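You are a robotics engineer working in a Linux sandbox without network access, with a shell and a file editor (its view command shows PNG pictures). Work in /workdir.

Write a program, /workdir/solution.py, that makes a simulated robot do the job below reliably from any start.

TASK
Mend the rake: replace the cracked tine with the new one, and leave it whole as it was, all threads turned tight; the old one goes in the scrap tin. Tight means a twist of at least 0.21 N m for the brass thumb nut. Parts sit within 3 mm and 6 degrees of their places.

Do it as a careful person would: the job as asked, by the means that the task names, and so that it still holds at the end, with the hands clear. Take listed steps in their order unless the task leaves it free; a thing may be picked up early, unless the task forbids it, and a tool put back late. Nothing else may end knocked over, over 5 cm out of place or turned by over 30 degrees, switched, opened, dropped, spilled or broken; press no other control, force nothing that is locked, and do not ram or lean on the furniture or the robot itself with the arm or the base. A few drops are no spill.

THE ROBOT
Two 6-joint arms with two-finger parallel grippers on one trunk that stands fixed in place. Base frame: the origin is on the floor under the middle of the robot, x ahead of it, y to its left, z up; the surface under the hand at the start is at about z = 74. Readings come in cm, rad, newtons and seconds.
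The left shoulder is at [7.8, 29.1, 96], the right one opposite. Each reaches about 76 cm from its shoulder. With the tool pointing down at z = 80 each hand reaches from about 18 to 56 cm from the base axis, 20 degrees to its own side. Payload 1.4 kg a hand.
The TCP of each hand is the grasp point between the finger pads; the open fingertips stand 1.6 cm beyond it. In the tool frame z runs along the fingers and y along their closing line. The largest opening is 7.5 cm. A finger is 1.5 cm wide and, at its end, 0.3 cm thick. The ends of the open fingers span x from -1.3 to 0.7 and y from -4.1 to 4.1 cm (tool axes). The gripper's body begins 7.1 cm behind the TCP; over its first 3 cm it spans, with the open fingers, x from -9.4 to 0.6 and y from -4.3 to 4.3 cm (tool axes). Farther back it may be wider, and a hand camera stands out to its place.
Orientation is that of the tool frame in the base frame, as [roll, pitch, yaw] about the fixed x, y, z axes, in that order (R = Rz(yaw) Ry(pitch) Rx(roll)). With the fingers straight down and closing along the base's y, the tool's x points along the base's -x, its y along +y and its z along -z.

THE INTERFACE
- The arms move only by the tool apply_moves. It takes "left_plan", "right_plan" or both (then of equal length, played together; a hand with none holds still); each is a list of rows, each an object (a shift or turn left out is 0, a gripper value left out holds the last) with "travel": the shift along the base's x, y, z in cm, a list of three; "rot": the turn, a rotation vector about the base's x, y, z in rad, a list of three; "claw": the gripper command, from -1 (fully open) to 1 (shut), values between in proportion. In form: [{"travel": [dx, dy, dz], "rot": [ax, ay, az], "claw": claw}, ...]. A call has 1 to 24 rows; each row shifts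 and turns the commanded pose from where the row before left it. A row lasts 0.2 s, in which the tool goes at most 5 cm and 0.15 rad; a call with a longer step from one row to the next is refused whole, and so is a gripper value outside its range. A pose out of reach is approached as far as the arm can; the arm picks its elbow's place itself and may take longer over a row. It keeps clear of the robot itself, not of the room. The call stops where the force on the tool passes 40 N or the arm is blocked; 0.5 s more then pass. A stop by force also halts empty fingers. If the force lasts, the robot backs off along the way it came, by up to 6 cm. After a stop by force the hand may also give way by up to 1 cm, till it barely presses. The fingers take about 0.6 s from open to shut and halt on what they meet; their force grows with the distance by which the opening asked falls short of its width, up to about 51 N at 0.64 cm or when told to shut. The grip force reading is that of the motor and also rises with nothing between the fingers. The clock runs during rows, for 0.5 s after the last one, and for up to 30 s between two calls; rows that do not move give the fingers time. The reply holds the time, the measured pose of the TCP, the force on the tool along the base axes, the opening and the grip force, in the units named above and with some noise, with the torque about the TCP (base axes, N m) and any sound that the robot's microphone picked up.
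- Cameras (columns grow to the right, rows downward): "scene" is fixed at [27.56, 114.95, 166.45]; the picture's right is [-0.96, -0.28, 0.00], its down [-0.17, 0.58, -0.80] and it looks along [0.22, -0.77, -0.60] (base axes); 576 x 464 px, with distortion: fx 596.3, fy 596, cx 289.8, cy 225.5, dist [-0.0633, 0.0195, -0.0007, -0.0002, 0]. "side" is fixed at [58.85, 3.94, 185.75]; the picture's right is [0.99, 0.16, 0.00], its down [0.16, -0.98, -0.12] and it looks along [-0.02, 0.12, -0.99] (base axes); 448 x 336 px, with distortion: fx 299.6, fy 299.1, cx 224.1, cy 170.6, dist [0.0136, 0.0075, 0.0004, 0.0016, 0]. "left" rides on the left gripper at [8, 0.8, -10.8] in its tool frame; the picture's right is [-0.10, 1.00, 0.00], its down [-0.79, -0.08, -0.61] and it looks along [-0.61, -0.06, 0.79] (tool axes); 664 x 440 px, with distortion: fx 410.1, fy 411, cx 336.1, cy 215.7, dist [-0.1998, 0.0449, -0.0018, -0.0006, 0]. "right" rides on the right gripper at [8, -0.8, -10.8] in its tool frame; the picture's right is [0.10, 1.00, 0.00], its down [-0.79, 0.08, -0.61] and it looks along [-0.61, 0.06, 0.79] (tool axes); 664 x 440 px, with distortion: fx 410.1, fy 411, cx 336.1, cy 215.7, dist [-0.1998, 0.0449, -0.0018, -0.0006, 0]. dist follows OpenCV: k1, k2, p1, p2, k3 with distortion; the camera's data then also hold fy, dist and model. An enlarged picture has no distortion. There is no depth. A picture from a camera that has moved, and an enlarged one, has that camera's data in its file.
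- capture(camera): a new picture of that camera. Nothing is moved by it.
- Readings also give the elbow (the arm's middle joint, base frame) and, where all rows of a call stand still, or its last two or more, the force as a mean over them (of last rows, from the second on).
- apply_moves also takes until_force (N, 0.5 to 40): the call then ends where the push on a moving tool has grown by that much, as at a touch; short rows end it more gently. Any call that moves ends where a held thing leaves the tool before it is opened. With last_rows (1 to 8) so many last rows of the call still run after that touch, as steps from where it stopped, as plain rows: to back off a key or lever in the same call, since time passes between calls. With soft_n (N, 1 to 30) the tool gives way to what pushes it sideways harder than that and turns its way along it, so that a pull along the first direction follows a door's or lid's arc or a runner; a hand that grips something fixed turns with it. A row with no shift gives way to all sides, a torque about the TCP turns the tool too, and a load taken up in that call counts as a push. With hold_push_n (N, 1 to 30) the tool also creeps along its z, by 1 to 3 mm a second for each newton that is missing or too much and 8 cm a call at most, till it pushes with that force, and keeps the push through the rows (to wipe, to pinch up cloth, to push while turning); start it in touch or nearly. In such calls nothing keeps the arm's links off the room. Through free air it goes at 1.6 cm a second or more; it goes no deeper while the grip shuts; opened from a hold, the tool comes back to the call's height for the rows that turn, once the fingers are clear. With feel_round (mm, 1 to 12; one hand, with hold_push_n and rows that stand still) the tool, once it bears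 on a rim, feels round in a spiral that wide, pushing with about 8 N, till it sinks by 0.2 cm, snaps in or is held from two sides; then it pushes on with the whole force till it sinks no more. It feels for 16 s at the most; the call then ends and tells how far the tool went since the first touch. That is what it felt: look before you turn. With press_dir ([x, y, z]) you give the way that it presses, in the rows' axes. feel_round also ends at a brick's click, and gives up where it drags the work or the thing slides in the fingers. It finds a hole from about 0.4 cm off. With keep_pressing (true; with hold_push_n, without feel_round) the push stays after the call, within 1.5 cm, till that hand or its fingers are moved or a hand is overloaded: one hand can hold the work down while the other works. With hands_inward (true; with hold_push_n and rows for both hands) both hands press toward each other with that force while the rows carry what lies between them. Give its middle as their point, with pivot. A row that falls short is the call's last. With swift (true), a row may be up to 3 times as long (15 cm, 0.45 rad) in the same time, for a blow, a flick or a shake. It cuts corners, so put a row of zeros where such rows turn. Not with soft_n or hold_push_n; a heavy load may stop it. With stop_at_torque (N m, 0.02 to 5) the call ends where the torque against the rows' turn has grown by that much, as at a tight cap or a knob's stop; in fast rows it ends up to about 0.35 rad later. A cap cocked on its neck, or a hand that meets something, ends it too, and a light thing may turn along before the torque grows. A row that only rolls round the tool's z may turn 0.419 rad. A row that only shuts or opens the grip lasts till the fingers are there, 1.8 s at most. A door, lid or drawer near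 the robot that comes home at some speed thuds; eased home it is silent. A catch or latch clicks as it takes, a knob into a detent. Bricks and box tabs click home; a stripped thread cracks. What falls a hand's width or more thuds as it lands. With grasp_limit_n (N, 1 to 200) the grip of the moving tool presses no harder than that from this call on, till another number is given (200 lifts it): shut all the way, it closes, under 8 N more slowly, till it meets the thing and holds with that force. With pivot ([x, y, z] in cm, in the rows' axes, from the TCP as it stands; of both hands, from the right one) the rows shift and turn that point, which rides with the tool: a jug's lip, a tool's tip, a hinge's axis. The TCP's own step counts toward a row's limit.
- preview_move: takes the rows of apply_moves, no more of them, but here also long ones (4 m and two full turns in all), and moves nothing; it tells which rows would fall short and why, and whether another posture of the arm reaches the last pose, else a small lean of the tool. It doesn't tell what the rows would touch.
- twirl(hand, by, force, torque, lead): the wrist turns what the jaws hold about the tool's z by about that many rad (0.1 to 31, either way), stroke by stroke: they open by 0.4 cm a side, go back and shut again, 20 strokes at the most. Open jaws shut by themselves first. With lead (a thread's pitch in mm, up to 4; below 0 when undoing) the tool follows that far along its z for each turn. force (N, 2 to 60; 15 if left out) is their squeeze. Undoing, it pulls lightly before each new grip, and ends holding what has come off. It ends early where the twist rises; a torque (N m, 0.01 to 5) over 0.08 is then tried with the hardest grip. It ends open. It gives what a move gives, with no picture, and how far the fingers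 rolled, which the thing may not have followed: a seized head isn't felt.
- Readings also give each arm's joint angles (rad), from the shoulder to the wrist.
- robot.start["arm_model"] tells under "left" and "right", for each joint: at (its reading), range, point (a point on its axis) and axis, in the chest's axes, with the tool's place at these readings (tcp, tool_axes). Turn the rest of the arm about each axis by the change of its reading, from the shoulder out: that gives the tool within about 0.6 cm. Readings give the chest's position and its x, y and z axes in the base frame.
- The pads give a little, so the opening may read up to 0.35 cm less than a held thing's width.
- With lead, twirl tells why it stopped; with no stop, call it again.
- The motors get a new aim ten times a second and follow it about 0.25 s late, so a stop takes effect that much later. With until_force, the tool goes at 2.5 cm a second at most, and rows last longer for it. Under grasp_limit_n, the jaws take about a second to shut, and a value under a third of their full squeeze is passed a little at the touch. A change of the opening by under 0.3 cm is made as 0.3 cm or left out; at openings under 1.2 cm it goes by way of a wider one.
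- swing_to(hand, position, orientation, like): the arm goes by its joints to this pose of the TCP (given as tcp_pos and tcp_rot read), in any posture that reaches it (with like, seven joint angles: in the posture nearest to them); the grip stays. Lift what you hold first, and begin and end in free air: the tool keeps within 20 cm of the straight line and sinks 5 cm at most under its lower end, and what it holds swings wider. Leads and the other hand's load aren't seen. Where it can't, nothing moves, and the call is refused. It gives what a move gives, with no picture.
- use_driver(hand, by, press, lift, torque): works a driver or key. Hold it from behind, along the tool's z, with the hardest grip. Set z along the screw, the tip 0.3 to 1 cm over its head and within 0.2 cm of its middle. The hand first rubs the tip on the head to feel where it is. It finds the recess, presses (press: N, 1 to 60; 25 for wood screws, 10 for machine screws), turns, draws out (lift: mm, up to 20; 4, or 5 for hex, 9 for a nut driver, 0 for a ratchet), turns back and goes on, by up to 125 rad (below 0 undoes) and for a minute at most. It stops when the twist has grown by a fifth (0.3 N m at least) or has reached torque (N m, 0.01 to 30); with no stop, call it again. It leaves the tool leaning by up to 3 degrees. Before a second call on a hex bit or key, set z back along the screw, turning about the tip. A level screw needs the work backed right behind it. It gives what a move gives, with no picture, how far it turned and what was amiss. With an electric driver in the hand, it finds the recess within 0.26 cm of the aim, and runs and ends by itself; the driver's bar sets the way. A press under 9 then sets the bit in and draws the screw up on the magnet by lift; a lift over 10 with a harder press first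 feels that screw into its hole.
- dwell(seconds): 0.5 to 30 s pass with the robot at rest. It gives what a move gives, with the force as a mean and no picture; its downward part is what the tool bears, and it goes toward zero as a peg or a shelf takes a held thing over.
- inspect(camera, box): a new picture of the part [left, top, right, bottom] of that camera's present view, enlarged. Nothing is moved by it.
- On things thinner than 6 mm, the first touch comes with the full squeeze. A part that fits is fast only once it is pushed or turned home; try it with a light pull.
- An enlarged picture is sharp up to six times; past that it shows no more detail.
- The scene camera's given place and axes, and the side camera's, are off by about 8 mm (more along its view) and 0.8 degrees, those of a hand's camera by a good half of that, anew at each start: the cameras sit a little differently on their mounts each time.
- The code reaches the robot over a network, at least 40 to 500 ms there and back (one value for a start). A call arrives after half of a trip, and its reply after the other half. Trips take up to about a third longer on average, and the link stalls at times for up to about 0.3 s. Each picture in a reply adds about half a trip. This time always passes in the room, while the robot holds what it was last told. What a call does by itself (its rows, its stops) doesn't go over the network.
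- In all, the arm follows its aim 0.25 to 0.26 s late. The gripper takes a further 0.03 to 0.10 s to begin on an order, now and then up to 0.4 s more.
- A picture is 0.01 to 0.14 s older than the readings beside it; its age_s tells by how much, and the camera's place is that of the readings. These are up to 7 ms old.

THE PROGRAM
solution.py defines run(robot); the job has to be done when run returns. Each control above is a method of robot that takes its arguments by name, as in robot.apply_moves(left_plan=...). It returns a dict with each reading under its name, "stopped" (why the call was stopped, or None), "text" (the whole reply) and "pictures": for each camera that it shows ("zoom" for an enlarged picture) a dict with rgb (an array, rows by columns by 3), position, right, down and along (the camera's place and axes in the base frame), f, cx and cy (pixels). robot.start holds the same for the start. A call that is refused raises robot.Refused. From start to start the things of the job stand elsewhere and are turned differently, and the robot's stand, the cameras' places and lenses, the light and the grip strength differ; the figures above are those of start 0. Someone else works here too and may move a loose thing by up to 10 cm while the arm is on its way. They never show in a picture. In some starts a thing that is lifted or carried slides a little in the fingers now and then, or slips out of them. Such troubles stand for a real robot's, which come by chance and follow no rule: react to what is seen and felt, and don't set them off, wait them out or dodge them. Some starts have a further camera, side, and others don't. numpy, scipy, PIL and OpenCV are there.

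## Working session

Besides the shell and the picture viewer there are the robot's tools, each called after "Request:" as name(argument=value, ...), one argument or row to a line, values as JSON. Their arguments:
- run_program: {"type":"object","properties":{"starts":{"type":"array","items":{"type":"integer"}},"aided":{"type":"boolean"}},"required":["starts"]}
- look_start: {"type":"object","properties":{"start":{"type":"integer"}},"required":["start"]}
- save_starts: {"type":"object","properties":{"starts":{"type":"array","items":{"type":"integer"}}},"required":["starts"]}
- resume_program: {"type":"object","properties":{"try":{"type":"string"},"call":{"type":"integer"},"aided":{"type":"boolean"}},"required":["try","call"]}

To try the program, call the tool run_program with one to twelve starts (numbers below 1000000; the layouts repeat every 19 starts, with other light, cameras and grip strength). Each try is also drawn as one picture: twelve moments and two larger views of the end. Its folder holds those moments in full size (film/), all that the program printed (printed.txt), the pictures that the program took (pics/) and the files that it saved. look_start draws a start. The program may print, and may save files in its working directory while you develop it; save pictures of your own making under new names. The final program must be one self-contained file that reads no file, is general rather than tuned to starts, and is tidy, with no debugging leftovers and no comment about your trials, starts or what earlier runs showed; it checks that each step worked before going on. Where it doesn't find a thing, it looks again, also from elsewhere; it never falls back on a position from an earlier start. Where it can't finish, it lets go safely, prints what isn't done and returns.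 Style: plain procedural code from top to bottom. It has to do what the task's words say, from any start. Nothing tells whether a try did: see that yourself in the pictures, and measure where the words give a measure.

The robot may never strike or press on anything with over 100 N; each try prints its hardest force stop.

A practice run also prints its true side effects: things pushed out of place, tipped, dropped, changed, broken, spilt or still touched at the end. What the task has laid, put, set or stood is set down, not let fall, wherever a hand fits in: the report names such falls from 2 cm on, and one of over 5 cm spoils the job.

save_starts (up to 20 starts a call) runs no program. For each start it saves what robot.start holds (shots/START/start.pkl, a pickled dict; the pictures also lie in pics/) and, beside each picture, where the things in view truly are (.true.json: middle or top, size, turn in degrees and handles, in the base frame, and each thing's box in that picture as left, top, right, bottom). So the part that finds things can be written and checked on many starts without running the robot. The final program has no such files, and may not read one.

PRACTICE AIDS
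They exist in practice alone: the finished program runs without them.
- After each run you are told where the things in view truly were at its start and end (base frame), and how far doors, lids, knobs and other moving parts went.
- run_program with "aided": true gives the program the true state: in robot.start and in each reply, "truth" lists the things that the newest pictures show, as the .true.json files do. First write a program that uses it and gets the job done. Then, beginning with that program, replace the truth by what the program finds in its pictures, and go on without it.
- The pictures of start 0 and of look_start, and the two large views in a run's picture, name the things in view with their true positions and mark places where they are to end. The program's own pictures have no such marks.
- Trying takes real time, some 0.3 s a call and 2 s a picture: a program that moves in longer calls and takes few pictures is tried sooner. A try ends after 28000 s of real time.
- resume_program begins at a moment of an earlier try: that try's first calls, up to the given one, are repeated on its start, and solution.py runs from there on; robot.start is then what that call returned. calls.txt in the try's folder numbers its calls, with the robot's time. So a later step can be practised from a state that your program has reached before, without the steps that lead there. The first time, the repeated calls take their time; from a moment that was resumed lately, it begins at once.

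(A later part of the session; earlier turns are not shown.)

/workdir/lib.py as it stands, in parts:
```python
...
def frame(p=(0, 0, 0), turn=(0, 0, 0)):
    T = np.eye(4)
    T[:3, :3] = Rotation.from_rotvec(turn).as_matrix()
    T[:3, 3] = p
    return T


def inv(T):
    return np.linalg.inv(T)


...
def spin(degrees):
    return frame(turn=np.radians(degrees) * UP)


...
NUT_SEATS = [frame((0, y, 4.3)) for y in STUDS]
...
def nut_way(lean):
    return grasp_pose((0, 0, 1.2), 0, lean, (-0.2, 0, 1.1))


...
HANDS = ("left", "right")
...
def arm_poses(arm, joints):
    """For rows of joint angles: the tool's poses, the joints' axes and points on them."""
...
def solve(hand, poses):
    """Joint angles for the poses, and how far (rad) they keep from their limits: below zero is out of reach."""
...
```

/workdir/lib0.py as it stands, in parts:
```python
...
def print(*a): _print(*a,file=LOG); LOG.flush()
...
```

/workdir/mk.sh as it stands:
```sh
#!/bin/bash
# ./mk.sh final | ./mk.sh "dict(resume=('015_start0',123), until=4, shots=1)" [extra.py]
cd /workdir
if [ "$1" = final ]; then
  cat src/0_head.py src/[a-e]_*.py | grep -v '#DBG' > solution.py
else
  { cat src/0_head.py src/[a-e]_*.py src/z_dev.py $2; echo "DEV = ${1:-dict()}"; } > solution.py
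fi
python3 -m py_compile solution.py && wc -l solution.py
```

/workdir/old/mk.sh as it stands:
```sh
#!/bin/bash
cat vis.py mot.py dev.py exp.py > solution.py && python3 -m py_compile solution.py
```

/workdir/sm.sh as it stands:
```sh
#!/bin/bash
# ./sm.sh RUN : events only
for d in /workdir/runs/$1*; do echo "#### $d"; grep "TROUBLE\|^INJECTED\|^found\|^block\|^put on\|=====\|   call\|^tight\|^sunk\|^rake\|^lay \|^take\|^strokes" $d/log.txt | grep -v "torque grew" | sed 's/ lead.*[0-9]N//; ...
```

Request:
run_program(
  starts=[2,5,8,9],
  aided=true,
)

```text
start 2: the program ran to its end; ended at 686 s after 361 calls; force stops 11, the hardest at 40 N; side effects: rake tine old is still touched; picture: runs/027_start2/film.png
truly, at the start (base frame, cm): tine middle [49.5, 10.6, 79.8], turned -90.0 degrees; tine middle [49.5, 7.8, 79.8], turned -90.0 degrees; tine middle [49.5, 5.0, 79.8], turned -90.0 degrees; tine middle [35.9, -12.4, 78.8], turned -86.0 degrees; tine middle [49.5, -0.6, 79.8], turned -90.0 degrees; keeper bar middle [49.5, 5.0, 77.9], turned -90.0 degrees; brass thumb nut middle [49.5, 15.0, 79.1], turned -90.0 degrees; brass thumb nut middle [49.5, -5.0, 79.1], turned -90.0 degrees; cracked tine middle [49.5, 2.2, 79.8], turned -90.0 degrees; rake scrap top [58.0, -8.7, 74.4], turned -92.0 degrees; tine block middle [36.5, -19.8, 75.0], turned -86.0 degrees; bar rest middle [48.5, 35.0, 74.7], turned -90.0 degrees; scrap tin middle [58.0, -8.7, 75.5], turned -92.0 degrees
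truly, at the end (base frame, cm): tine middle [49.5, 10.6, 79.8], turned -90.0 degrees; tine middle [49.5, 7.8, 79.8], turned -90.0 degrees; tine middle [49.5, 5.0, 79.8], turned -90.0 degrees; tine middle [35.9, -12.4, 78.8], turned -86.0 degrees; tine middle [49.5, -0.6, 79.8], turned -90.0 degrees; keeper bar middle [35.1, 15.2, 74.4], turned -89.0 degrees; brass thumb nut middle [40.7, 15.0, 74.8], turned 41.0 degrees; brass thumb nut middle [40.7, -3.9, 74.8], turned 0.0 degrees; cracked tine middle [51.3, -7.9, 80.4], turned -75.0 degrees; rake scrap top [58.0, -8.7, 74.4], turned -92.0 degrees; scrap tin middle [58.0, -8.7, 75.5], turned -92.0 degrees; tine block middle [36.5, -19.8, 75.0], turned -86.0 degrees; bar rest middle [48.5, 35.0, 74.7], turned -90.0 degrees
Not done (stopped in row 4 (right hand): the force on the tool passed its limit at 40 N (the readings are from after the stop); the commanded pose is now the measured one): put the cracked tine in the tin; set the new tine in; put the keeper bar back; screw the left nut tight; screw the right nut tight; check the result.
The hands are not clear (stopped in row 2 (right hand): the force on the tool passed its limit at 40 N (the readings are from after the stop); the commanded pose is now the measured one).

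start 5: the program ran to its end; ended at 1735 s after 791 calls; force stops 0; side effects: none; picture: runs/027_start5/film.png
truly, at the start (base frame, cm): tine middle [49.5, 10.6, 79.8], turned -90.0 degrees; tine middle [49.5, 7.8, 79.8], turned -90.0 degrees; tine middle [49.5, 5.0, 79.8], turned -90.0 degrees; tine middle [45.8, -19.4, 78.8], turned -113.0 degrees; tine middle [49.5, -0.6, 79.8], turned -90.0 degrees; keeper bar middle [49.5, 5.0, 77.9], turned -90.0 degrees; brass thumb nut middle [49.5, 15.0, 79.1], turned -90.0 degrees; brass thumb nut middle [49.5, -5.0, 79.1], turned -90.0 degrees; cracked tine middle [49.5, 2.2, 79.8], turned -90.0 degrees; rake scrap top [58.5, -21.0, 74.4], turned -90.0 degrees; tine block middle [42.9, -26.4, 75.0], turned -113.0 degrees; bar rest middle [48.5, 35.0, 74.7], turned -90.0 degrees; scrap tin middle [58.5, -21.0, 75.5], turned -90.0 degrees
truly, at the end (base frame, cm): tine middle [49.5, 10.6, 79.8], turned -89.0 degrees; tine middle [49.5, 7.8, 79.8], turned -90.0 degrees; tine middle [49.5, 5.0, 79.8], turned -90.0 degrees; tine middle [49.5, 2.2, 79.8], turned -107.0 degrees; tine middle [49.5, -0.6, 79.8], turned -90.0 degrees; keeper bar middle [49.5, 5.1, 77.9], turned -90.0 degrees; brass thumb nut middle [49.5, 15.0, 79.1], turned 2.0 degrees; brass thumb nut middle [49.5, -5.0, 79.1], turned -134.0 degrees; cracked tine middle [57.9, -21.5, 75.1], turned 168.0 degrees; rake scrap top [58.5, -21.0, 74.4], turned -90.0 degrees; tine block middle [42.9, -26.2, 75.0], turned -112.0 degrees; bar rest middle [48.5, 35.0, 74.7], turned -90.0 degrees; scrap tin middle [58.5, -21.0, 75.5], turned -90.0 degrees

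start 8: the program ran to its end; ended at 1707 s after 877 calls; force stops 0; side effects: none; picture: runs/027_start8/film.png
truly, at the start (base frame, cm): tine middle [49.5, 10.6, 79.8], turned -90.0 degrees; tine middle [49.5, 7.8, 79.8], turned -90.0 degrees; tine middle [49.5, 5.0, 79.8], turned -90.0 degrees; tine middle [31.2, -12.3, 78.8], turned -65.0 degrees; tine middle [49.5, -0.6, 79.8], turned -90.0 degrees; keeper bar middle [49.5, 5.0, 77.9], turned -90.0 degrees; brass thumb nut middle [49.5, 15.0, 79.1], turned -90.0 degrees; brass thumb nut middle [49.5, -5.0, 79.1], turned -90.0 degrees; cracked tine middle [49.5, 2.2, 79.8], turned -90.0 degrees; rake scrap top [58.5, -21.0, 74.4], turned -90.0 degrees; tine block middle [34.4, -19.1, 75.0], turned -65.0 degrees; bar rest middle [48.5, 35.0, 74.7], turned -90.0 degrees; scrap tin middle [58.5, -21.0, 75.5], turned -90.0 degrees
truly, at the end (base frame, cm): tine middle [49.5, 10.6, 79.8], turned -88.0 degrees; tine middle [49.5, 7.8, 79.8], turned -88.0 degrees; tine middle [49.5, 5.0, 79.8], turned -89.0 degrees; tine middle [49.5, 2.2, 79.8], turned -125.0 degrees; tine middle [49.5, -0.6, 79.8], turned -89.0 degrees; keeper bar middle [49.5, 5.0, 77.9], turned -90.0 degrees; brass thumb nut middle [49.5, 15.0, 79.1], turned -1.0 degrees; brass thumb nut middle [49.5, -5.0, 79.1], turned -122.0 degrees; cracked tine middle [58.3, -21.7, 75.1], turned 179.0 degrees; rake scrap top [58.5, -21.0, 74.4], turned -90.0 degrees; bar rest middle [48.5, 35.0, 74.7], turned -90.0 degrees; tine block middle [34.2, -19.1, 75.0], turned -64.0 degrees; scrap tin middle [58.5, -21.0, 75.5], turned -90.0 degrees

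start 9: the program ran to its end; ended at 1665 s after 904 calls; force stops 0; side effects: none; picture: runs/027_start9/film.png
truly, at the start (base frame, cm): tine middle [49.5, 0.6, 79.8], turned -90.0 degrees; tine middle [49.5, -2.2, 79.8], turned -90.0 degrees; tine middle [49.5, -5.0, 79.8], turned -90.0 degrees; tine middle [41.0, -26.2, 78.8], turned -120.0 degrees; tine middle [49.5, -10.6, 79.8], turned -90.0 degrees; keeper bar middle [49.5, -5.0, 77.9], turned -90.0 degrees; brass thumb nut middle [49.5, 5.0, 79.1], turned -90.0 degrees; brass thumb nut middle [49.5, -15.0, 79.1], turned -90.0 degrees; cracked tine middle [49.5, -7.8, 79.8], turned -90.0 degrees; rake scrap top [58.5, -31.0, 74.4], turned -90.0 degrees; tine block middle [37.2, -32.7, 75.0], turned -120.0 degrees; bar rest middle [48.5, 25.0, 74.7], turned -90.0 degrees; scrap tin middle [58.5, -31.0, 75.5], turned -90.0 degrees
truly, at the end (base frame, cm): tine middle [49.5, 0.5, 79.8], turned -90.0 degrees; tine middle [49.5, -2.3, 79.8], turned -90.0 degrees; tine middle [49.5, -5.1, 79.8], turned -90.0 degrees; tine middle [49.5, -7.8, 79.8], turned -133.0 degrees; tine middle [49.5, -10.7, 79.8], turned -91.0 degrees; keeper bar middle [49.5, -5.1, 77.9], turned -90.0 degrees; brass thumb nut middle [49.5, 5.0, 79.1], turned -39.0 degrees; brass thumb nut middle [49.5, -15.0, 79.1], turned -134.0 degrees; cracked tine middle [58.3, -31.6, 75.1], turned 168.0 degrees; rake scrap top [58.6, -30.8, 74.4], turned -90.0 degrees; tine block middle [37.2, -32.7, 75.0], turned -120.0 degrees; bar rest middle [48.5, 25.0, 74.7], turned -90.0 degrees; scrap tin middle [58.6, -30.8, 75.5], turned -90.0 degrees
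```

```bash
cd /workdir; W=170 ./sm.sh 027
```

```text
#### /workdir/runs/027_start2
===== find the rake, the new tine and the tin
rake [49.39 5.56 74.00] [0.00 0.00 -1.09] ([-0.06 0.63 -0.02 -1.89 2.69 0.06] [0.01 -1.01 -1.31 -3.49 4.36 -3.79])
found new tine loose 
block 1.00 272 [35.62 -19.24 75.00] ((36.50 -19.80 75.00))
found scrap tin loose 
===== take the right nut off
strokes right 20 0 112
lay 0.00 ([40.62 -3.79 75.97] yaw 128.00 lean 21.62)
===== take the left nut off
strokes left 20 -105 7
lay 0.00 ([40.37 15.21 75.96] yaw 67.58 lean 20.39)
===== take the keeper bar off
take keeper bar left 0.00 ([49.40 6.22 79.14] yaw -91.09 lean 28.00)
lay 0.00 ([34.98 16.46 75.68] yaw -90.00 lean 27.82)
===== put the cracked tine in the tin
take cracked tine right 0.00 ([48.70 2.78 80.81] yaw -1.09 lean 45.00)
   call 349 apply_moves stopped in row 6 (right hand): the force on the tool passed its limit at 40 N (the readings are from after the stop)
TROUBLE stopped in row 6 (right hand): the force on the tool passed its limit at 40 N (the readings are from after the stop)
   call 350 apply_moves stopped in row 2 (right hand): the force on the tool passed its limit at 40 N (the readings are from after the stop)
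TROUBLE stopped in row 2 (right hand): the force on the tool passed its limit at 40 N (the readings are from after the stop)
   call 351 apply_moves stopped in row 4 (right hand): the force on the tool passed its limit at 40 N (the readings are from after the stop)
TROUBLE stopped in row 4 (right hand): the force on the tool passed its limit at 40 N (the readings are from after the stop)
   call 352 apply_moves stopped in row 4 (right hand): the force on the tool passed its limit at 40 N (the readings are from after the stop)
TROUBLE stopped in row 4 (right hand): the force on the tool passed its limit at 40 N (the readings are from after the stop)
   call 353 apply_moves stopped in row 3 (right hand): the force on the tool passed its limit at 40 N (the readings are from after the stop)
TROUBLE stopped in row 3 (right hand): the force on the tool passed its limit at 40 N (the readings are from after the stop)
   call 354 apply_moves stopped in row 4 (right hand): the force on the tool passed its limit at 40 N (the readings are from after the stop)
TROUBLE stopped in row 4 (right hand): the force on the tool passed its limit at 40 N (the readings are from after the stop)
   call 356 apply_moves stopped in row 3 (right hand): the force on the tool passed its limit at 40 N (the readings are from after the stop)
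TROUBLE stopped in row 3 (right hand): the force on the tool passed its limit at 40 N (the readings are from after the stop)
   call 357 apply_moves stopped in row 4 (right hand): the force on the tool passed its limit at 40 N (the readings are from after the stop)
TROUBLE stopped in row 4 (right hand): the force on the tool passed its limit at 40 N (the readings are from after the stop)
   call 358 apply_moves stopped in row 3 (right hand): the force on the tool passed its limit at 40 N (the readings are from after the stop)
TROUBLE stopped in row 3 (right hand): the force on the tool passed its limit at 40 N (the readings are from after the stop)
   call 359 apply_moves stopped in row 4 (right hand): the force on the tool passed its limit at 40 N (the readings are from after the stop)
TROUBLE stopped in row 4 (right hand): the force on the tool passed its limit at 40 N (the readings are from after the stop)
   call 361 apply_moves stopped in row 2 (right hand): the force on the tool passed its limit at 40 N (the readings are from after the stop)
TROUBLE stopped in row 2 (right hand): the force on the tool passed its limit at 40 N (the readings are from after the stop)
#### /workdir/runs/027_start5
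===== find the rake, the new tine and the tin
rake [49.78 4.90 74.00] [0.00 0.00 -0.06] ([0.07 0.05 0.13 -0.60 0.84 -0.40] [0.00 -0.19 0.22 -0.23 -0.19 -0.56])
found new tine loose 
block 0.78 249 [43.45 -26.49 75.00] ((42.90 -26.40 75.00))
found scrap tin loose 
===== take the right nut off
strokes right 20 -7 105
lay 0.00 ([41.06 -5.49 76.16] yaw 125.62 lean 21.42)
===== take the left nut off
strokes left 20 -112 7
lay 0.00 ([40.59 14.46 76.02] yaw 66.57 lean 19.96)
===== take the keeper bar off
take keeper bar left 0.00 ([49.78 5.56 79.14] yaw -90.06 lean 28.00)
lay 0.00 ([34.99 15.48 75.62] yaw -90.00 lean 28.16)
===== put the cracked tine in the tin
take cracked tine right 0.00 ([49.14 2.10 80.81] yaw -0.06 lean 45.00)
lay 3.52 ([58.49 -22.12 77.34] yaw -100.11 lean 23.18)
found cracked tine loose 
===== set the new tine in
take new tine right 0.00 ([45.50 -19.50 79.73] yaw 1.13 lean 45.09)
put on new tine right ([49.23 2.10 80.72] yaw -0.06 lean 44.70)
sunk c384 t862 [49.32 2.05 80.59] (0 0) -0.03 [-0.10 -0.03 0.03] 
===== put the keeper bar back
take keeper bar left 0.00 ([35.12 15.71 75.59] yaw -89.83 lean 27.86)
put on keeper bar left ([49.78 5.55 79.23] yaw -90.06 lean 27.97)
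sunk c448 t965 [49.71 5.69 79.30] (0 0) -0.01 [-0.03 0.01 0.01] 
===== screw the left nut tight
take left nut left 0.00 ([40.50 14.21 76.19] yaw 64.65 lean 19.56)
put on left nut left ([49.24 14.90 80.39] yaw -0.06 lean 19.78)
sunk c484 t1032 [49.04 14.80 81.19] (0 0) 0.02 [0.02 -0.00 -0.02] 
strokes left 20 -112 7
tight (0.48) 
===== screw the right nut tight
take right nut right 0.00 ([41.10 -5.70 76.24] yaw 124.80 lean 20.64)
put on right nut right ([49.29 -5.10 80.38] yaw -0.06 lean 19.60)
sunk c650 t1406 [49.13 -5.13 81.11] (0 0) -0.09 [0.00 0.01 0.09] 
strokes right 20 -7 105
tight (0.47) 
===== check the result
found cracked tine loose 
#### /workdir/runs/027_start8
===== find the rake, the new tine and the tin
rake [49.33 5.59 74.00] [0.00 0.00 0.79] ([-0.11 0.97 0.61 5.38 -1.13 -5.47] [-0.01 -0.34 -0.51 -1.93 1.59 0.38])
found new tine loose 
block 1.00 294 [34.31 -18.81 75.00] ((34.40 -19.10 75.00))
found scrap tin loose 
===== take the right nut off
strokes right 20 -7 112
lay 0.00 ([40.75 -4.91 76.37] yaw 126.46 lean 20.30)
===== take the left nut off
strokes left 20 -112 7
lay 0.00 ([39.96 14.91 75.93] yaw 66.98 lean 22.40)
===== take the keeper bar off
take keeper bar left 0.00 ([49.32 6.25 79.14] yaw -89.21 lean 28.00)
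lay 0.00 ([34.59 16.00 75.48] yaw -90.00 lean 28.55)
===== put the cracked tine in the tin
take cracked tine right 0.00 ([48.73 2.78 80.81] yaw 0.79 lean 45.00)
lay 3.00 ([58.64 -21.72 77.23] yaw -89.41 lean 22.44)
found cracked tine loose 
===== set the new tine in
take new tine right 0.00 ([30.93 -12.49 79.76] yaw 59.29 lean 44.89)
put on new tine right ([48.78 2.78 80.82] yaw 0.79 lean 44.61)
sunk c393 t794 [49.17 3.01 81.84] (0 0) 1.07 [-0.44 -0.29 -1.07] 
sunk c412 t818 [48.85 2.78 80.65] (-0.15 0) -0.17 [-0.16 -0.02 0.17] 
===== put the keeper bar back
take keeper bar left 0.00 ([34.55 16.29 75.50] yaw -89.60 lean 28.01)
TROUBLE the keeper bar is not where it was
found keeper bar loose 
take keeper bar left 0.00 ([35.18 22.59 75.61] yaw -89.69 lean 28.07)
put on keeper bar left ([49.32 6.29 79.27] yaw -89.21 lean 27.15)
sunk c491 t941 [49.52 6.43 84.60] (0 0) 5.36 [-0.13 0.04 -5.36] 
sunk c520 t978 [49.40 6.51 79.22] (-0.15 0) -0.06 [-0.01 -0.10 0.06] 
===== screw the left nut tight
take left nut left 0.00 ([40.01 14.82 76.18] yaw 65.17 lean 20.06)
put on left nut left ([48.60 15.58 80.53] yaw 0.79 lean 19.56)
sunk c559 t1041 [48.52 15.54 81.86] (0 0) 0.52 [-0.09 0.06 -0.52] 
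sunk c578 t1065 [48.39 15.47 81.31] (-0.15 0) -0.05 [0.10 0.11 0.05] 
strokes left 20 -112 7
tight (0.49) 
===== screw the right nut tight
take right nut right 0.00 ([40.91 -5.18 76.23] yaw 125.48 lean 20.38)
put on right nut right ([48.93 -4.42 80.22] yaw 0.79 lean 19.70)
sunk c739 t1400 [49.01 -4.42 80.91] (0 0) -0.10 [-0.00 -0.04 0.10] 
strokes right 20 -7 112
tight (0.48) 
===== check the result
found cracked tine loose 
#### /workdir/runs/027_start9
===== find the rake, the new tine and the tin
rake [49.85 -4.75 74.00] [0.00 0.00 -0.27] ([-0.70 0.02 0.44 1.58 0.53 1.89] [-0.00 -0.18 -0.23 -1.01 1.40 -1.70])
found new tine loose 
block 1.00 238 [37.26 -32.36 75.00] ((37.20 -32.70 75.00))
found scrap tin loose 
===== take the right nut off
strokes right 20 -7 105
lay 0.00 ([41.07 -15.33 75.98] yaw 113.74 lean 19.62)
===== take the left nut off
strokes left 20 -105 7
lay 0.00 ([40.62 4.91 76.06] yaw 54.71 lean 20.97)
===== take the keeper bar off
take keeper bar left 2.00 ([49.86 -2.09 79.14] yaw -90.27 lean 28.00)
lay 0.00 ([35.10 7.96 75.56] yaw -90.00 lean 28.60)
===== put the cracked tine in the tin
take cracked tine right 0.00 ([49.20 -7.54 80.81] yaw -0.27 lean 45.00)
lay 3.52 ([58.51 -31.97 77.45] yaw -100.36 lean 23.29)
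found cracked tine loose 
===== set the new tine in
take new tine right 0.00 ([40.61 -26.11 79.80] yaw 11.30 lean 44.96)
put on new tine right ([49.32 -7.54 80.89] yaw -0.27 lean 45.21)
sunk c404 t764 [49.40 -7.51 80.82] (0 0) -0.04 [-0.14 -0.07 0.04] 
===== put the keeper bar back
take keeper bar left 0.00 ([35.16 6.03 75.65] yaw -90.44 lean 27.76)
put on keeper bar left ([49.85 -4.07 79.31] yaw -90.27 lean 27.82)
sunk c471 t852 [49.65 -4.16 79.57] (0 0) 0.15 [0.12 0.17 -0.15] 
===== screw the left nut tight
take left nut left 0.00 ([40.50 4.76 76.22] yaw 55.79 lean 19.89)
put on left nut left ([49.36 5.26 80.45] yaw -0.27 lean 19.94)
sunk c513 t913 [49.06 5.22 81.30] (0 0) 0.02 [0.09 0.06 -0.02] 
strokes left 20 -105 7
tight (0.55) 
===== screw the right nut tight
take right nut right 0.00 ([40.96 -15.53 76.19] yaw 114.48 lean 20.51)
put on right nut right ([49.25 -14.74 80.44] yaw -0.27 lean 20.09)
   call 653 apply_moves stopped in row 23 (right hand): the held thing left the tool
TROUBLE the right nut slipped out of the fingers
found right nut loose 
take right nut right 13.00 ([38.55 -20.00 75.59] yaw 99.42 lean 29.93)
lay 13.03 ([37.46 -13.78 76.56] yaw -44.72 lean 50.22)
take right nut right 5.00 ([39.71 -14.07 76.51] yaw -40.95 lean 24.87)
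put on right nut right ([48.64 -14.74 79.72] yaw -0.27 lean 70.22)
sunk c737 t1334 [48.50 -14.72 80.99] (0 0) 0.39 [-0.16 0.02 -0.39] 
sunk c755 t1355 [48.36 -14.70 80.45] (-0.15 0) -0.05 [-0.04 -0.02 0.05] 
strokes right 20 -7 105
tight (0.55) 
===== check the result
found cracked tine loose 
```

View /workdir/runs/027_start2/film.png

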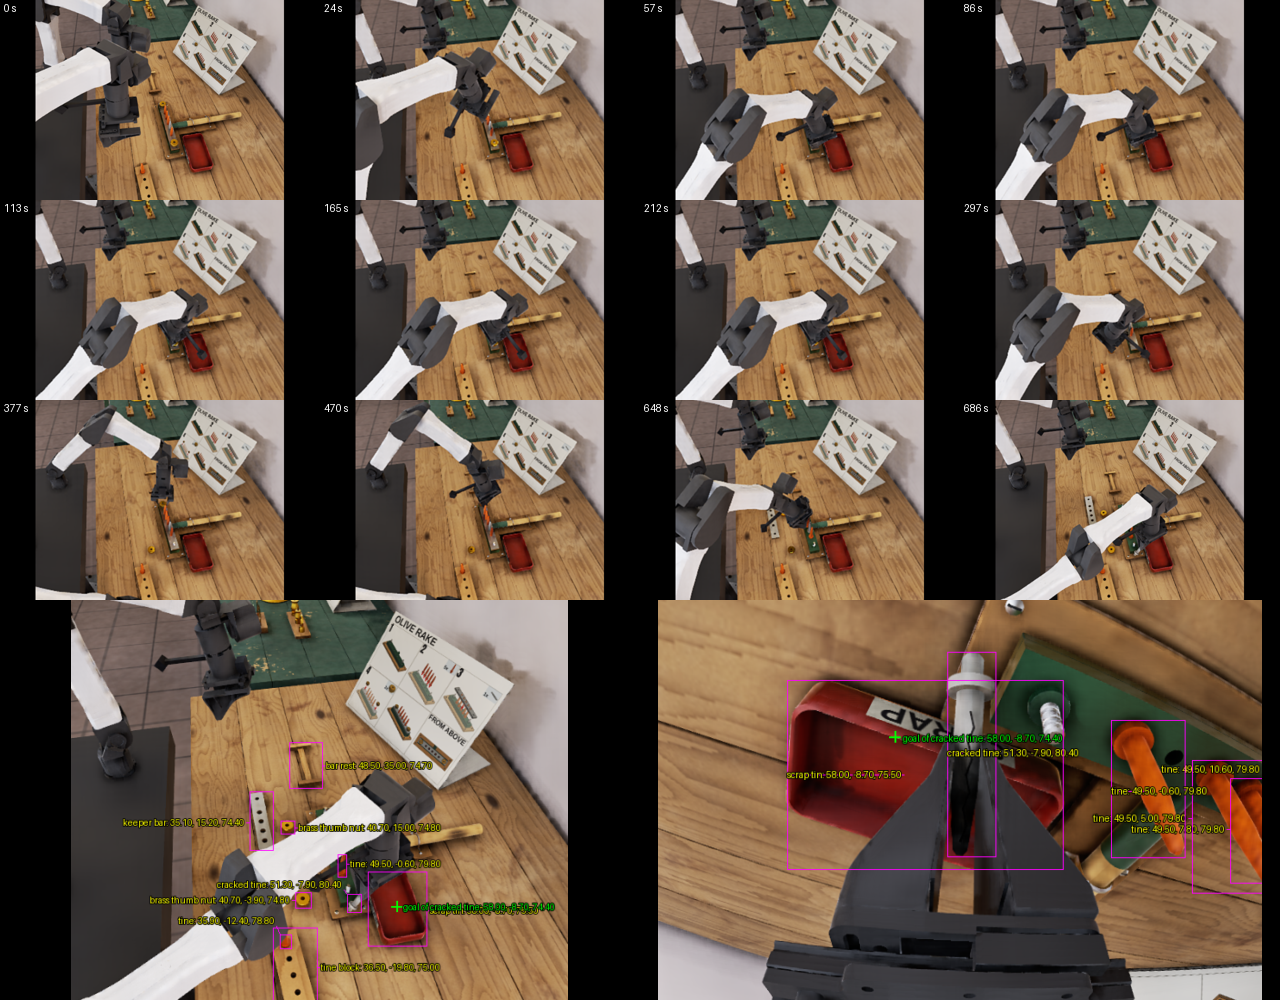

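```bash
cd /workdir && tail -60 runs/027_start2/log.txt | cut -c1-260; sed -n 340,362p runs/027_start2/calls.txt | cut -c1-400; ls runs/027_start2 runs/027_start2/film
```

```text
      [63 check_tines] share 0.98 n 97 x [-0.11 0.04 0.08] [0.18 0.65 0.02]
   tine rake True {true [49.5, -0.6, 79.8] yaw -90.0 tilt 0 err [-0.07 0.03 0.08] tilt 1 age 0}
      [64 check_tines] share 1.00 n 118 x [-0.09 0.03 0.08] [0.11 -0.17 -0.09]
   tine rake True {true [49.5, 2.2, 79.8] yaw -90.0 tilt 0 err [-0.10 0.02 0.08] tilt 0 age 0}
      [65 check_tines] share 0.99 n 120 x [-0.12 0.01 0.11] [0.14 -0.31 0.04]
   tine rake True {true [49.5, 5.0, 79.8] yaw -90.0 tilt 0 err [-0.13 0.00 0.11] tilt 0 age 0}
      [66 check_tines] share 1.00 n 119 x [-0.08 0.00 0.06] [0.22 -0.33 -0.07]
   tine rake True {true [49.5, 7.8, 79.8] yaw -90.0 tilt 0 err [-0.09 -0.01 0.06] tilt 0 age 0}
      [67 check_tines] share 1.00 n 104 x [-0.04 0.01 0.03] [0.44 -0.69 -0.02]
   tine rake True {true [49.5, 10.6, 79.8] yaw -90.0 tilt 0 err [-0.07 -0.01 0.03] tilt 1 age 0}
take cracked tine right 0.00 ([48.70 2.78 80.81] yaw -1.09 lean 45.00)
      [68 locate] share 0.96 n 331 x [-0.17 0.05 0.23] [0.10 -0.13 -0.06]
      [69 look_again] share 0.75 n 84 x [-0.16 0.00 0.08] [0.18 -0.43 0.18]
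     home c335 t649 [45.92 2.97 83.80] lead [-0.08 0.03 0.30] F (1.40 2.10 -0.20) Tz 0.01 w 2.44 0N [-0.24 -0.16 -0.10] [0.86 -0.95 0.04]
     home c336 t650 [45.64 2.84 83.85] lead [-0.10 0.03 0.26] F (2.00 1.40 0.00) Tz 0.00 w 2.44 0N [0.03 -0.03 -0.15] [-0.00 0.00 -0.00]
     home c338 t653 [48.47 2.67 81.00] lead [0.23 0.13 -0.17] F (-0.50 -1.40 0.20) Tz -0.04 w 2.44 0N [0.06 0.10 -0.11] [-0.00 0.00 0.00]
     home c339 t654 [48.61 2.86 81.06] lead [0.14 0.03 -0.24] F (-2.00 -1.20 -0.10) Tz -0.02 w 2.44 0N [-0.09 -0.08 -0.17] [-0.00 0.00 0.00]
     home c340 t656 [48.64 2.93 81.02] lead [0.05 -0.11 -0.34] F (0.60 0.00 1.20) Tz 0.02 w 2.44 0N [-0.11 -0.15 -0.13] [-0.00 0.00 0.00]
     home c341 t657 [48.39 2.74 80.63] lead [0.10 -0.05 -0.29] F (-0.70 -0.70 0.10) Tz -0.02 w 2.44 0N [0.14 0.03 0.26] [-0.00 0.00 0.00]
     home c342 t658 [48.51 2.72 80.72] lead [0.09 -0.01 -0.17] F (-1.80 -2.00 0.60) Tz 0.00 w 2.44 0N [0.02 0.05 0.17] [-0.00 0.00 -0.00]
     home c343 t659 [48.50 2.83 80.80] lead [0.12 -0.08 -0.11] F (-1.50 -1.70 0.60) Tz -0.07 w 2.44 0N [0.03 -0.06 0.09] [-0.00 0.00 0.00]
reached c343 t659 [48.50 2.83 80.80] lead [0.12 -0.08 -0.11] F (-1.50 -1.70 0.60) Tz -0.07 w 2.44 0N cracked tine [0.03 -0.06 0.09] {true [49.5, 2.2, 79.8] yaw -90.0 tilt 0 err [-0.17 -0.00 0.08] tilt 0 age 9}
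  lift c345 t661 [48.52 2.59 81.18] lead [0.09 0.17 0.52] F (0.70 0.20 -1.30) Tz 0.00 w 0.99 51N [0.00 0.00 2.30] [-0.00 0.00 0.00] {true [49.5, 2.2, 79.8] yaw -90.0 tilt 0 err [-0.14 -0.18 0.48] tilt 1 age 11}
  lift c346 t663 [48.50 2.57 82.08] lead [0.09 0.27 0.63] F (-0.40 -0.10 -0.40) Tz -0.05 w 0.99 51N [-0.03 0.08 1.90] [-0.09 -0.12 -0.07] {true [49.5, 2.2, 79.8] yaw -90.0 tilt 0 err [-0.17 -0.21 1.38] tilt 0 age 12}
  lift c347 t664 [48.53 2.67 83.09] lead [0.06 0.27 0.61] F (0.30 0.50 -0.80) Tz 0.00 w 0.99 51N [-0.00 0.10 1.00] [0.16 -0.31 -0.05] {true [49.5, 2.2, 79.8] yaw -90.0 tilt 0 err [-0.13 -0.10 2.39] tilt 0 age 13}
   call 349 apply_moves stopped in row 6 (right hand): the force on the tool passed its limit at 40 N (the readings are from after the stop); the commanded pose is now the measured one (right hand out of reach, approached as far as the arm can: row 6 (row 6: t
TROUBLE stopped in row 6 (right hand): the force on the tool passed its limit at 40 N (the readings are from after the stop); the commanded pose is now the measured one
KEEP at call 349 cpu 13
   call 350 apply_moves stopped in row 2 (right hand): the force on the tool passed its limit at 40 N (the readings are from after the stop); the commanded pose is now the measured one ()
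TROUBLE stopped in row 2 (right hand): the force on the tool passed its limit at 40 N (the readings are from after the stop); the commanded pose is now the measured one
KEEP at call 350 cpu 13
   call 351 apply_moves stopped in row 4 (right hand): the force on the tool passed its limit at 40 N (the readings are from after the stop); the commanded pose is now the measured one ()
TROUBLE stopped in row 4 (right hand): the force on the tool passed its limit at 40 N (the readings are from after the stop); the commanded pose is now the measured one
KEEP at call 351 cpu 13
   call 352 apply_moves stopped in row 4 (right hand): the force on the tool passed its limit at 40 N (the readings are from after the stop); the commanded pose is now the measured one ()
TROUBLE stopped in row 4 (right hand): the force on the tool passed its limit at 40 N (the readings are from after the stop); the commanded pose is now the measured one
KEEP at call 352 cpu 13
   call 353 apply_moves stopped in row 3 (right hand): the force on the tool passed its limit at 40 N (the readings are from after the stop); the commanded pose is now the measured one ()
TROUBLE stopped in row 3 (right hand): the force on the tool passed its limit at 40 N (the readings are from after the stop); the commanded pose is now the measured one
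KEEP at call 353 cpu 13
   call 354 apply_moves stopped in row 4 (right hand): the force on the tool passed its limit at 40 N (the readings are from after the stop); the commanded pose is now the measured one ()
TROUBLE stopped in row 4 (right hand): the force on the tool passed its limit at 40 N (the readings are from after the stop); the commanded pose is now the measured one
KEEP at call 354 cpu 13
  lift c355 t679 [52.07 -7.22 83.67] lead [-0.17 0.03 -0.54] F (-29.30 -16.00 -8.20) Tz -0.01 w 0.99 52N [0.00 0.00 2.30] [-0.00 -0.00 0.00] {true [49.5, 2.2, 79.8] yaw -90.0 tilt 0 err [2.90 -10.00 2.75] tilt 39 age 21}
   call 356 apply_moves stopped in row 3 (right hand): the force on the tool passed its limit at 40 N (the readings are from after the stop); the commanded pose is now the measured one ()
TROUBLE stopped in row 3 (right hand): the force on the tool passed its limit at 40 N (the readings are from after the stop); the commanded pose is now the measured one
KEEP at call 356 cpu 13
   call 357 apply_moves stopped in row 4 (right hand): the force on the tool passed its limit at 40 N (the readings are from after the stop); the commanded pose is now the measured one ()
TROUBLE stopped in row 4 (right hand): the force on the tool passed its limit at 40 N (the readings are from after the stop); the commanded pose is now the measured one
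KEEP at call 357 cpu 13
   call 358 apply_moves stopped in row 3 (right hand): the force on the tool passed its limit at 40 N (the readings are from after the stop); the commanded pose is now the measured one ()
TROUBLE stopped in row 3 (right hand): the force on the tool passed its limit at 40 N (the readings are from after the stop); the commanded pose is now the measured one
KEEP at call 358 cpu 13
   call 359 apply_moves stopped in row 4 (right hand): the force on the tool passed its limit at 40 N (the readings are from after the stop); the commanded pose is now the measured one ()
TROUBLE stopped in row 4 (right hand): the force on the tool passed its limit at 40 N (the readings are from after the stop); the commanded pose is now the measured one
KEEP at call 359 cpu 13
  lift c360 t685 [51.66 -7.16 82.55] lead [0.40 0.19 0.59] F (-31.80 -17.20 -9.00) Tz 0.03 w 0.99 51N [0.00 0.00 2.30] [0.00 0.00 -0.00] {true [49.5, 2.2, 79.8] yaw -90.0 tilt 0 err [2.48 -9.97 1.63] tilt 40 age 26}
   call 361 apply_moves stopped in row 2 (right hand): the force on the tool passed its limit at 40 N (the readings are from after the stop); the commanded pose is now the measured one ()
TROUBLE stopped in row 2 (right hand): the force on the tool passed its limit at 40 N (the readings are from after the stop); the commanded pose is now the measured one
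KEEP at call 361 cpu 13
340 655.6 s apply_moves
341 656.7 s apply_moves
342 657.9 s apply_moves
343 659.1 s apply_moves
344 660.1 s apply_moves
345 661.4 s apply_moves
346 662.8 s apply_moves
347 664.2 s apply_moves
348 669.7 s apply_moves
349 671.4 s apply_moves
350 672.3 s apply_moves
351 673.7 s apply_moves
352 674.9 s apply_moves
353 676.1 s apply_moves
354 677.5 s apply_moves
355 678.9 s apply_moves
356 679.9 s apply_moves
357 681.5 s apply_moves
358 682.7 s apply_moves
359 683.9 s apply_moves
360 685.3 s apply_moves
361 686.1 s apply_moves
runs/027_start2:
calls.txt
film
film.png
log.txt
n001_calibrate.jpg
n002_sight_rake.jpg
n003_calibrate.jpg
n004_sight_rake.jpg
n005_locate.jpg
n006_locate.jpg
n007_locate.jpg
n008_recognise.jpg
n009_recognise.jpg
n010_recognise.jpg
n011_recognise.jpg
n012_recognise.jpg
n013_recognise.jpg
n014_recognise.jpg
n015_recognise.jpg
n016_recognise.jpg
n017_recognise.jpg
n018_locate.jpg
n019_recognise.jpg
n020_locate.jpg
n021_map.jpg
n022_locate.jpg
n023_look_again.jpg
n024_locate.jpg
n025_gauge.jpg
n026_locate.jpg
n027_gauge.jpg
n028_locate.jpg
n029_gauge.jpg
n030_locate.jpg
n031_gauge.jpg
n032_locate.jpg
n033_gauge.jpg
n034_locate.jpg
n035_gauge.jpg
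n036_look_at_load.jpg
n037_look_again.jpg
n038_locate.jpg
n039_map.jpg
n040_locate.jpg
n041_look_again.jpg
n042_locate.jpg
n043_gauge.jpg
n044_locate.jpg
n045_gauge.jpg
n046_locate.jpg
n047_gauge.jpg
n048_locate.jpg
n049_gauge.jpg
n050_locate.jpg
n051_gauge.jpg
n052_locate.jpg
n053_gauge.jpg
n054_look_at_load.jpg
n055_look_again.jpg
n056_locate.jpg
n057_map.jpg
n058_locate.jpg
n059_look_again.jpg
n060_look_at_load.jpg
n061_look_again.jpg
n062_locate.jpg
n063_check_tines.jpg
n064_check_tines.jpg
n065_check_tines.jpg
n066_check_tines.jpg
n067_check_tines.jpg
n068_locate.jpg
n069_look_again.jpg
pics
printed.txt
solution.py
state0.pkl
state153.pkl
state25.pkl
state281.pkl
state320.pkl
state349.pkl
state350.pkl
state351.pkl
state352.pkl
state353.pkl
state354.pkl
state356.pkl
state357.pkl
state358.pkl
state359.pkl
state361.pkl

runs/027_start2/film:
00_0s.png
01_24s.png
02_57s.png
03_86s.png
04_113s.png
05_165s.png
06_212s.png
07_297s.png
08_377s.png
09_470s.png
10_648s.png
11_686s.png
```

```bash
cd /workdir && grep "call 349" runs/027_start2/log.txt | head -1; python3 - <<'E'
import pickle, numpy as np
np.set_printoptions(precision=2, suppress=True, linewidth=200)
for c in (349,350,361):
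    S=pickle.load(open('runs/027_start2/state%d.pkl'%c,'rb'))
    print(S['now']['text'])
print(S['arm']['right']['low'],S['arm']['right']['high'])
E
```

```text
   call 349 apply_moves stopped in row 6 (right hand): the force on the tool passed its limit at 40 N (the readings are from after the stop); the commanded pose is now the measured one (right hand out of reach, approached as far as the arm can: row 6 (row 6: the arm can't take that pose from this posture; short by 0.6 cm and 0.017 rad))
time_s: 671.4
left_tcp_pos: [29.56, 36.88, 94.29]
left_tcp_rot: [3.109, 0.211, 2.873]
left_contact_force: [-0.9, -0.1, -0.5]
left_torque: [-0.03, -0.02, -0.03]
left_grip_width: 4.75
left_finger_force: 0.0
left_joint angles: [-0.248, -0.133, 0.0, 2.08, 0.993, 1.496, -0.506]
left_elbow: [4.5, 29.59, 122.2]
right_tcp_pos: [54.61, -5.15, 89.05]
right_tcp_rot: [-3.133, 0.36, -2.85]
right_contact_force: [-5.7, -3.5, -6.0]
right_torque: [0.12, -0.1, 0.0]
right_grip_width: 0.99
right_finger_force: 51.0
right_joint angles: [0.482, 1.117, 0.0, 0.471, 1.199, 1.646, 0.178]
right_elbow: [28.8, -18.1, 107.6]
right hand out of reach, approached as far as the arm can: row 6 (row 6: the arm can't take that pose from this posture; short by 0.6 cm and 0.017 rad)
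right joints allow a turn about the tool's z of: [1.92, -2.269]
chest position: [-0.01, 0.0, 95.99]
chest axes: [[1.0, 0.0, 0.0], [0.0, 1.0, 0.0], [0.0, 0.0, 1.0]]
stops so far: 1, the hardest at 40 N
stopped in row 6 (right hand): the force on the tool passed its limit at 40 N (the readings are from after the stop); the commanded pose is now the measured one
time_s: 672.3
left_tcp_pos: [29.54, 36.93, 94.29]
left_tcp_rot: [3.109, 0.211, 2.873]
left_contact_force: [0.3, 0.2, 0.2]
left_torque: [-0.02, -0.01, 0.03]
left_grip_width: 4.75
left_finger_force: 0.1
left_joint angles: [-0.25, -0.133, 0.0, 2.08, 0.993, 1.496, -0.508]
left_elbow: [4.5, 29.59, 122.2]
right_tcp_pos: [53.24, -5.88, 86.54]
right_tcp_rot: [-3.119, 0.272, -2.847]
right_contact_force: [-3.4, -1.3, -2.7]
right_torque: [-0.02, -0.04, 0.01]
right_grip_width: 0.99
right_finger_force: 50.9
right_joint angles: [0.48, 1.148, 0.0, 0.503, 1.227, 1.642, 0.178]
right_elbow: [29.09, -18.0, 106.81]
right joints allow a turn about the tool's z of: [1.92, -2.269]
chest position: [-0.01, 0.0, 95.99]
chest axes: [[1.0, 0.0, 0.0], [0.0, 1.0, 0.0], [0.0, 0.0, 1.0]]
stops so far: 2, the hardest at 40 N
stopped in row 2 (right hand): the force on the tool passed its limit at 40 N (the readings are from after the stop); the commanded pose is now the measured one
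time_s: 686.1
left_tcp_pos: [29.54, 36.93, 94.29]
left_tcp_rot: [3.109, 0.211, 2.873]
left_contact_force: [0.9, -0.6, -0.5]
left_torque: [0.01, 0.01, -0.02]
left_grip_width: 4.75
left_finger_force: 0.0
left_joint angles: [-0.25, -0.133, 0.0, 2.08, 0.993, 1.496, -0.508]
left_elbow: [4.5, 29.59, 122.2]
right_tcp_pos: [52.23, -6.11, 82.54]
right_tcp_rot: [-3.105, 0.196, -2.841]
right_contact_force: [5.4, 2.7, 0.1]
right_torque: [0.01, -0.08, -0.02]
right_grip_width: 0.99
right_finger_force: 51.3
right_joint angles: [0.485, 1.204, 0.0, 0.546, 1.204, 1.642, 0.182]
right_elbow: [29.59, -17.59, 105.49]
right joints allow a turn about the tool's z of: [1.92, -2.269]
chest position: [-0.02, 0.0, 95.99]
chest axes: [[1.0, 0.0, 0.0001], [0.0, 1.0, 0.0], [-0.0001, 0.0, 1.0]]
stops so far: 11, the hardest at 40 N
stopped in row 2 (right hand): the force on the tool passed its limit at 40 N (the readings are from after the stop); the commanded pose is now the measured one
[-2.58 -1.54  0.2  -1.54  0.2  -2.06] [3.02 2.06 3.05 1.54 3.11 2.06]
```

View /workdir/runs/027_start2/film/11_686s.png

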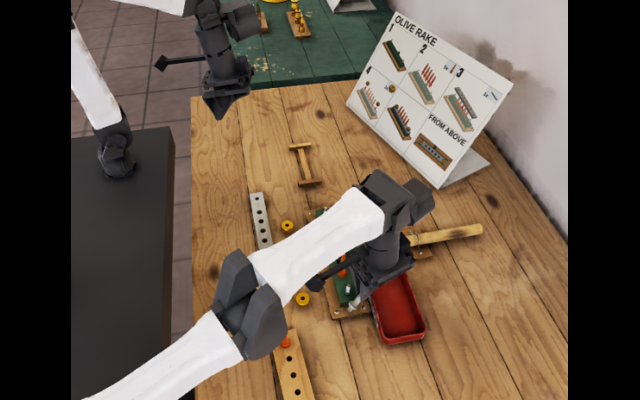

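```bash
cd /workdir && ./mk.sh final && cp solution.py lib.py && cat > t_el.py <<'E'
import pickle, numpy as np, lib
from lib import *
np.set_printoptions(precision=2, suppress=True, linewidth=200)
import glob
S.update(pickle.load(open('runs/027_start2/state349.pkl','rb')))
arm=S['arm']['right']
for e in (0.2,0.25,0.3,0.4,0.47,0.55,0.6,0.7,0.8,0.9,1.0,1.2,1.6):
    j=np.array([[0.48,1.117,e,1.2,1.646,0.178]])
    T,axes,points=arm_poses(arm,j)
    J=np.concatenate([np.cross(axes,T[:,None,:3,3]-points)/100,axes],2)[0]
    G=np.linalg.inv(J)
    print(e, np.linalg.norm(G[:3],axis=0))
for d in sorted(glob.glob('runs/025*')+glob.glob('runs/024*')):
    try: ss=pickle.load(open(d+'/sights.pkl','rb'))
    except Exception as ex: continue
    el=np.array([s['joints'][3] for s in ss]); F=np.array([np.linalg.norm(s['force']) for s in ss])
    o=np.argsort(el)[:8]
    print(d, el[o], F[o])
S['error']={h:np.zeros(6) for h in HANDS}
for cy in (5,-5,10):
  R=frame((49.5,cy,74))
  for hand,seat in (('right',NUT_SEATS[0]),('left',NUT_SEATS[1])):
    yaws=np.arange(-140,141,14)
    for lean in (20,30):
      j,m=solve(hand,np.array([R@seat@spin(y)@nut_way(lean) for y in yaws]))
      print(cy,hand,lean,[(int(y),round(a,2)) for y,a,k in zip(yaws,j[:,2],m) if k>0.1])
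E
python3 t_el.py
```

```text
1585 solution.py
0.2 [  1.91  94.4  193.16  98.8    1.12   1.56]
0.25 [  1.9  384.12 786.13 402.02   1.03   1.6 ]
0.3 [  1.9   63.32 129.53  66.27   0.95   1.65]
0.4 [ 1.89 23.8  48.55 24.91  0.78  1.73]
0.47 [ 1.89 16.63 33.8  17.4   0.66  1.78]
0.55 [ 1.9  12.42 25.12 13.    0.51  1.83]
0.6 [ 1.91 10.76 21.66 11.26  0.42  1.86]
0.7 [ 1.93  8.54 17.01  8.94  0.24  1.92]
0.8 [ 1.96  7.13 14.03  7.47  0.05  1.97]
0.9 [ 2.01  6.18 11.97  6.47  0.15  2.01]
1.0 [ 2.06  5.5  10.45  5.76  0.36  2.04]
1.2 [2.22 4.62 8.4  4.84 0.81 2.07]
1.6 [2.77 3.87 6.17 4.06 1.94 1.98]
runs/025_start11 [0.55 0.7  0.7  0.7  0.71 0.71 0.72 0.72] [2.65 1.36 3.9  1.81 2.44 2.92 2.87 3.47]
runs/025_start13 [0.86 0.95 1.08 1.08 1.1  1.16 1.18 1.19] [ 3.31  2.62 10.49 10.49  1.36  2.93  2.1   2.48]
runs/025_start16 [0.94 0.98 0.98 0.99 1.06 1.06 1.06 1.06] [2.96 6.58 6.58 3.44 2.86 0.71 2.82 2.11]
runs/025_start2 [0.84 0.84 0.92 0.92 0.93 0.93 0.94 0.94] [3.99 3.99 3.41 3.41 1.84 1.84 2.09 2.09]
runs/025_start5 [0.82 1.1  1.1  1.16 1.17 1.18 1.21 1.21] [3.93 6.97 6.97 2.09 7.97 3.17 9.28 0.59]
runs/025_start7 [0.89 0.95 0.96 0.96 0.96 0.97 0.97 0.98] [ 2.52  2.14  3.35 10.42 10.42  2.99  3.36  0.71]
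runs/025_start8 [0.87 0.88 0.92 1.11 1.11 1.16 1.18 1.19] [0.9  1.28 4.53 8.55 8.55 2.94 2.75 0.82]
runs/025_start9 [0.65 0.65 0.66 0.66 0.73 0.74 0.87 0.89] [11.08 11.08  1.97  1.97  9.35  8.9   2.43  2.79]
5 right 20 [(-70, np.float64(0.75)), (-56, np.float64(0.9)), (-42, np.float64(1.03)), (-28, np.float64(1.13)), (-14, np.float64(1.21)), (0, np.float64(1.26)), (14, np.float64(1.3)), (28, np.float64(1.31)), (42, np.float64(1.3)), (56, np.float64(1.28)), (70, np.float64(1.22)), (84, np.float64(1.15)), (98, np.float64(1.06)), (112, np.float64(0.94)), (126, np.float64(0.79))]
5 right 30 [(-56, np.float64(0.89)), (-42, np.float64(1.12)), (-28, np.float64(1.3)), (-14, np.float64(1.44)), (0, np.float64(1.53)), (14, np.float64(1.59)), (28, np.float64(1.61)), (42, np.float64(1.6)), (56, np.float64(1.55)), (70, np.float64(1.47)), (84, np.float64(1.34)), (98, np.float64(1.18)), (112, np.float64(0.96)), (126, np.float64(0.64))]
5 left 20 [(-126, np.float64(1.14)), (-112, np.float64(1.24)), (-98, np.float64(1.33)), (-84, np.float64(1.41)), (-70, np.float64(1.48)), (-56, np.float64(1.53)), (-42, np.float64(1.57)), (-28, np.float64(1.59)), (-14, np.float64(1.59)), (0, np.float64(1.58)), (14, np.float64(1.54)), (28, np.float64(1.49)), (42, np.float64(1.43)), (56, np.float64(1.35)), (70, np.float64(1.26)), (84, np.float64(1.17))]
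5 left 30 [(-112, np.float64(1.18)), (-98, np.float64(1.36)), (-84, np.float64(1.51)), (-70, np.float64(1.64)), (-56, np.float64(1.74)), (-42, np.float64(1.81)), (-28, np.float64(1.84)), (-14, np.float64(1.85)), (0, np.float64(1.82)), (14, np.float64(1.76)), (28, np.float64(1.67)), (42, np.float64(1.55)), (56, np.float64(1.4)), (70, np.float64(1.23)), (84, np.float64(1.04))]
-5 right 20 [(-84, np.float64(1.17)), (-70, np.float64(1.26)), (-56, np.float64(1.35)), (-42, np.float64(1.43)), (-28, np.float64(1.49)), (-14, np.float64(1.54)), (0, np.float64(1.57)), (14, np.float64(1.59)), (28, np.float64(1.59)), (42, np.float64(1.57)), (56, np.float64(1.53)), (70, np.float64(1.48)), (84, np.float64(1.41)), (98, np.float64(1.33)), (112, np.float64(1.24)), (126, np.float64(1.14))]
-5 right 30 [(-84, np.float64(1.04)), (-70, np.float64(1.23)), (-56, np.float64(1.4)), (-42, np.float64(1.55)), (-28, np.float64(1.67)), (-14, np.float64(1.76)), (0, np.float64(1.82)), (14, np.float64(1.84)), (28, np.float64(1.84)), (42, np.float64(1.8)), (56, np.float64(1.74)), (70, np.float64(1.64)), (84, np.float64(1.51)), (98, np.float64(1.36)), (112, np.float64(1.18))]
-5 left 20 [(-126, np.float64(0.79)), (-112, np.float64(0.94)), (-98, np.float64(1.06)), (-84, np.float64(1.15)), (-70, np.float64(1.23)), (-56, np.float64(1.28)), (-42, np.float64(1.31)), (-28, np.float64(1.31)), (-14, np.float64(1.3)), (0, np.float64(1.27)), (14, np.float64(1.21)), (28, np.float64(1.13)), (42, np.float64(1.03)), (56, np.float64(0.9)), (70, np.float64(0.75))]
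-5 left 30 [(-126, np.float64(0.65)), (-112, np.float64(0.96)), (-98, np.float64(1.18)), (-84, np.float64(1.35)), (-70, np.float64(1.47)), (-56, np.float64(1.55)), (-42, np.float64(1.6)), (-28, np.float64(1.61)), (-14, np.float64(1.59)), (0, np.float64(1.53)), (14, np.float64(1.44)), (28, np.float64(1.3)), (42, np.float64(1.13)), (56, np.float64(0.89))]
10 right 20 [(-42, np.float64(0.62)), (-28, np.float64(0.8)), (-14, np.float64(0.93)), (0, np.float64(1.01)), (14, np.float64(1.06)), (28, np.float64(1.09)), (42, np.float64(1.09)), (56, np.float64(1.06)), (70, np.float64(1.01)), (84, np.float64(0.92)), (98, np.float64(0.79)), (112, np.float64(0.61))]
10 right 30 [(-42, np.float64(0.74)), (-28, np.float64(1.01)), (-14, np.float64(1.2)), (0, np.float64(1.32)), (14, np.float64(1.4)), (28, np.float64(1.44)), (42, np.float64(1.44)), (56, np.float64(1.4)), (70, np.float64(1.32)), (84, np.float64(1.19)), (98, np.float64(1.0)), (112, np.float64(0.72))]
10 left 20 [(-112, np.float64(1.31)), (-98, np.float64(1.39)), (-84, np.float64(1.47)), (-70, np.float64(1.54)), (-56, np.float64(1.6)), (-42, np.float64(1.64)), (-28, np.float64(1.66)), (-14, np.float64(1.67)), (0, np.float64(1.67)), (14, np.float64(1.64)), (28, np.float64(1.6)), (42, np.float64(1.55)), (56, np.float64(1.48)), (70, np.float64(1.4)), (84, np.float64(1.32))]
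10 left 30 [(-112, np.float64(1.21)), (-98, np.float64(1.38)), (-84, np.float64(1.54)), (-70, np.float64(1.67)), (-56, np.float64(1.78)), (-42, np.float64(1.85)), (-28, np.float64(1.9)), (-14, np.float64(1.92)), (0, np.float64(1.91)), (14, np.float64(1.86)), (28, np.float64(1.79)), (42, np.float64(1.69)), (56, np.float64(1.56)), (70, np.float64(1.41)), (84, np.float64(1.24))]
```

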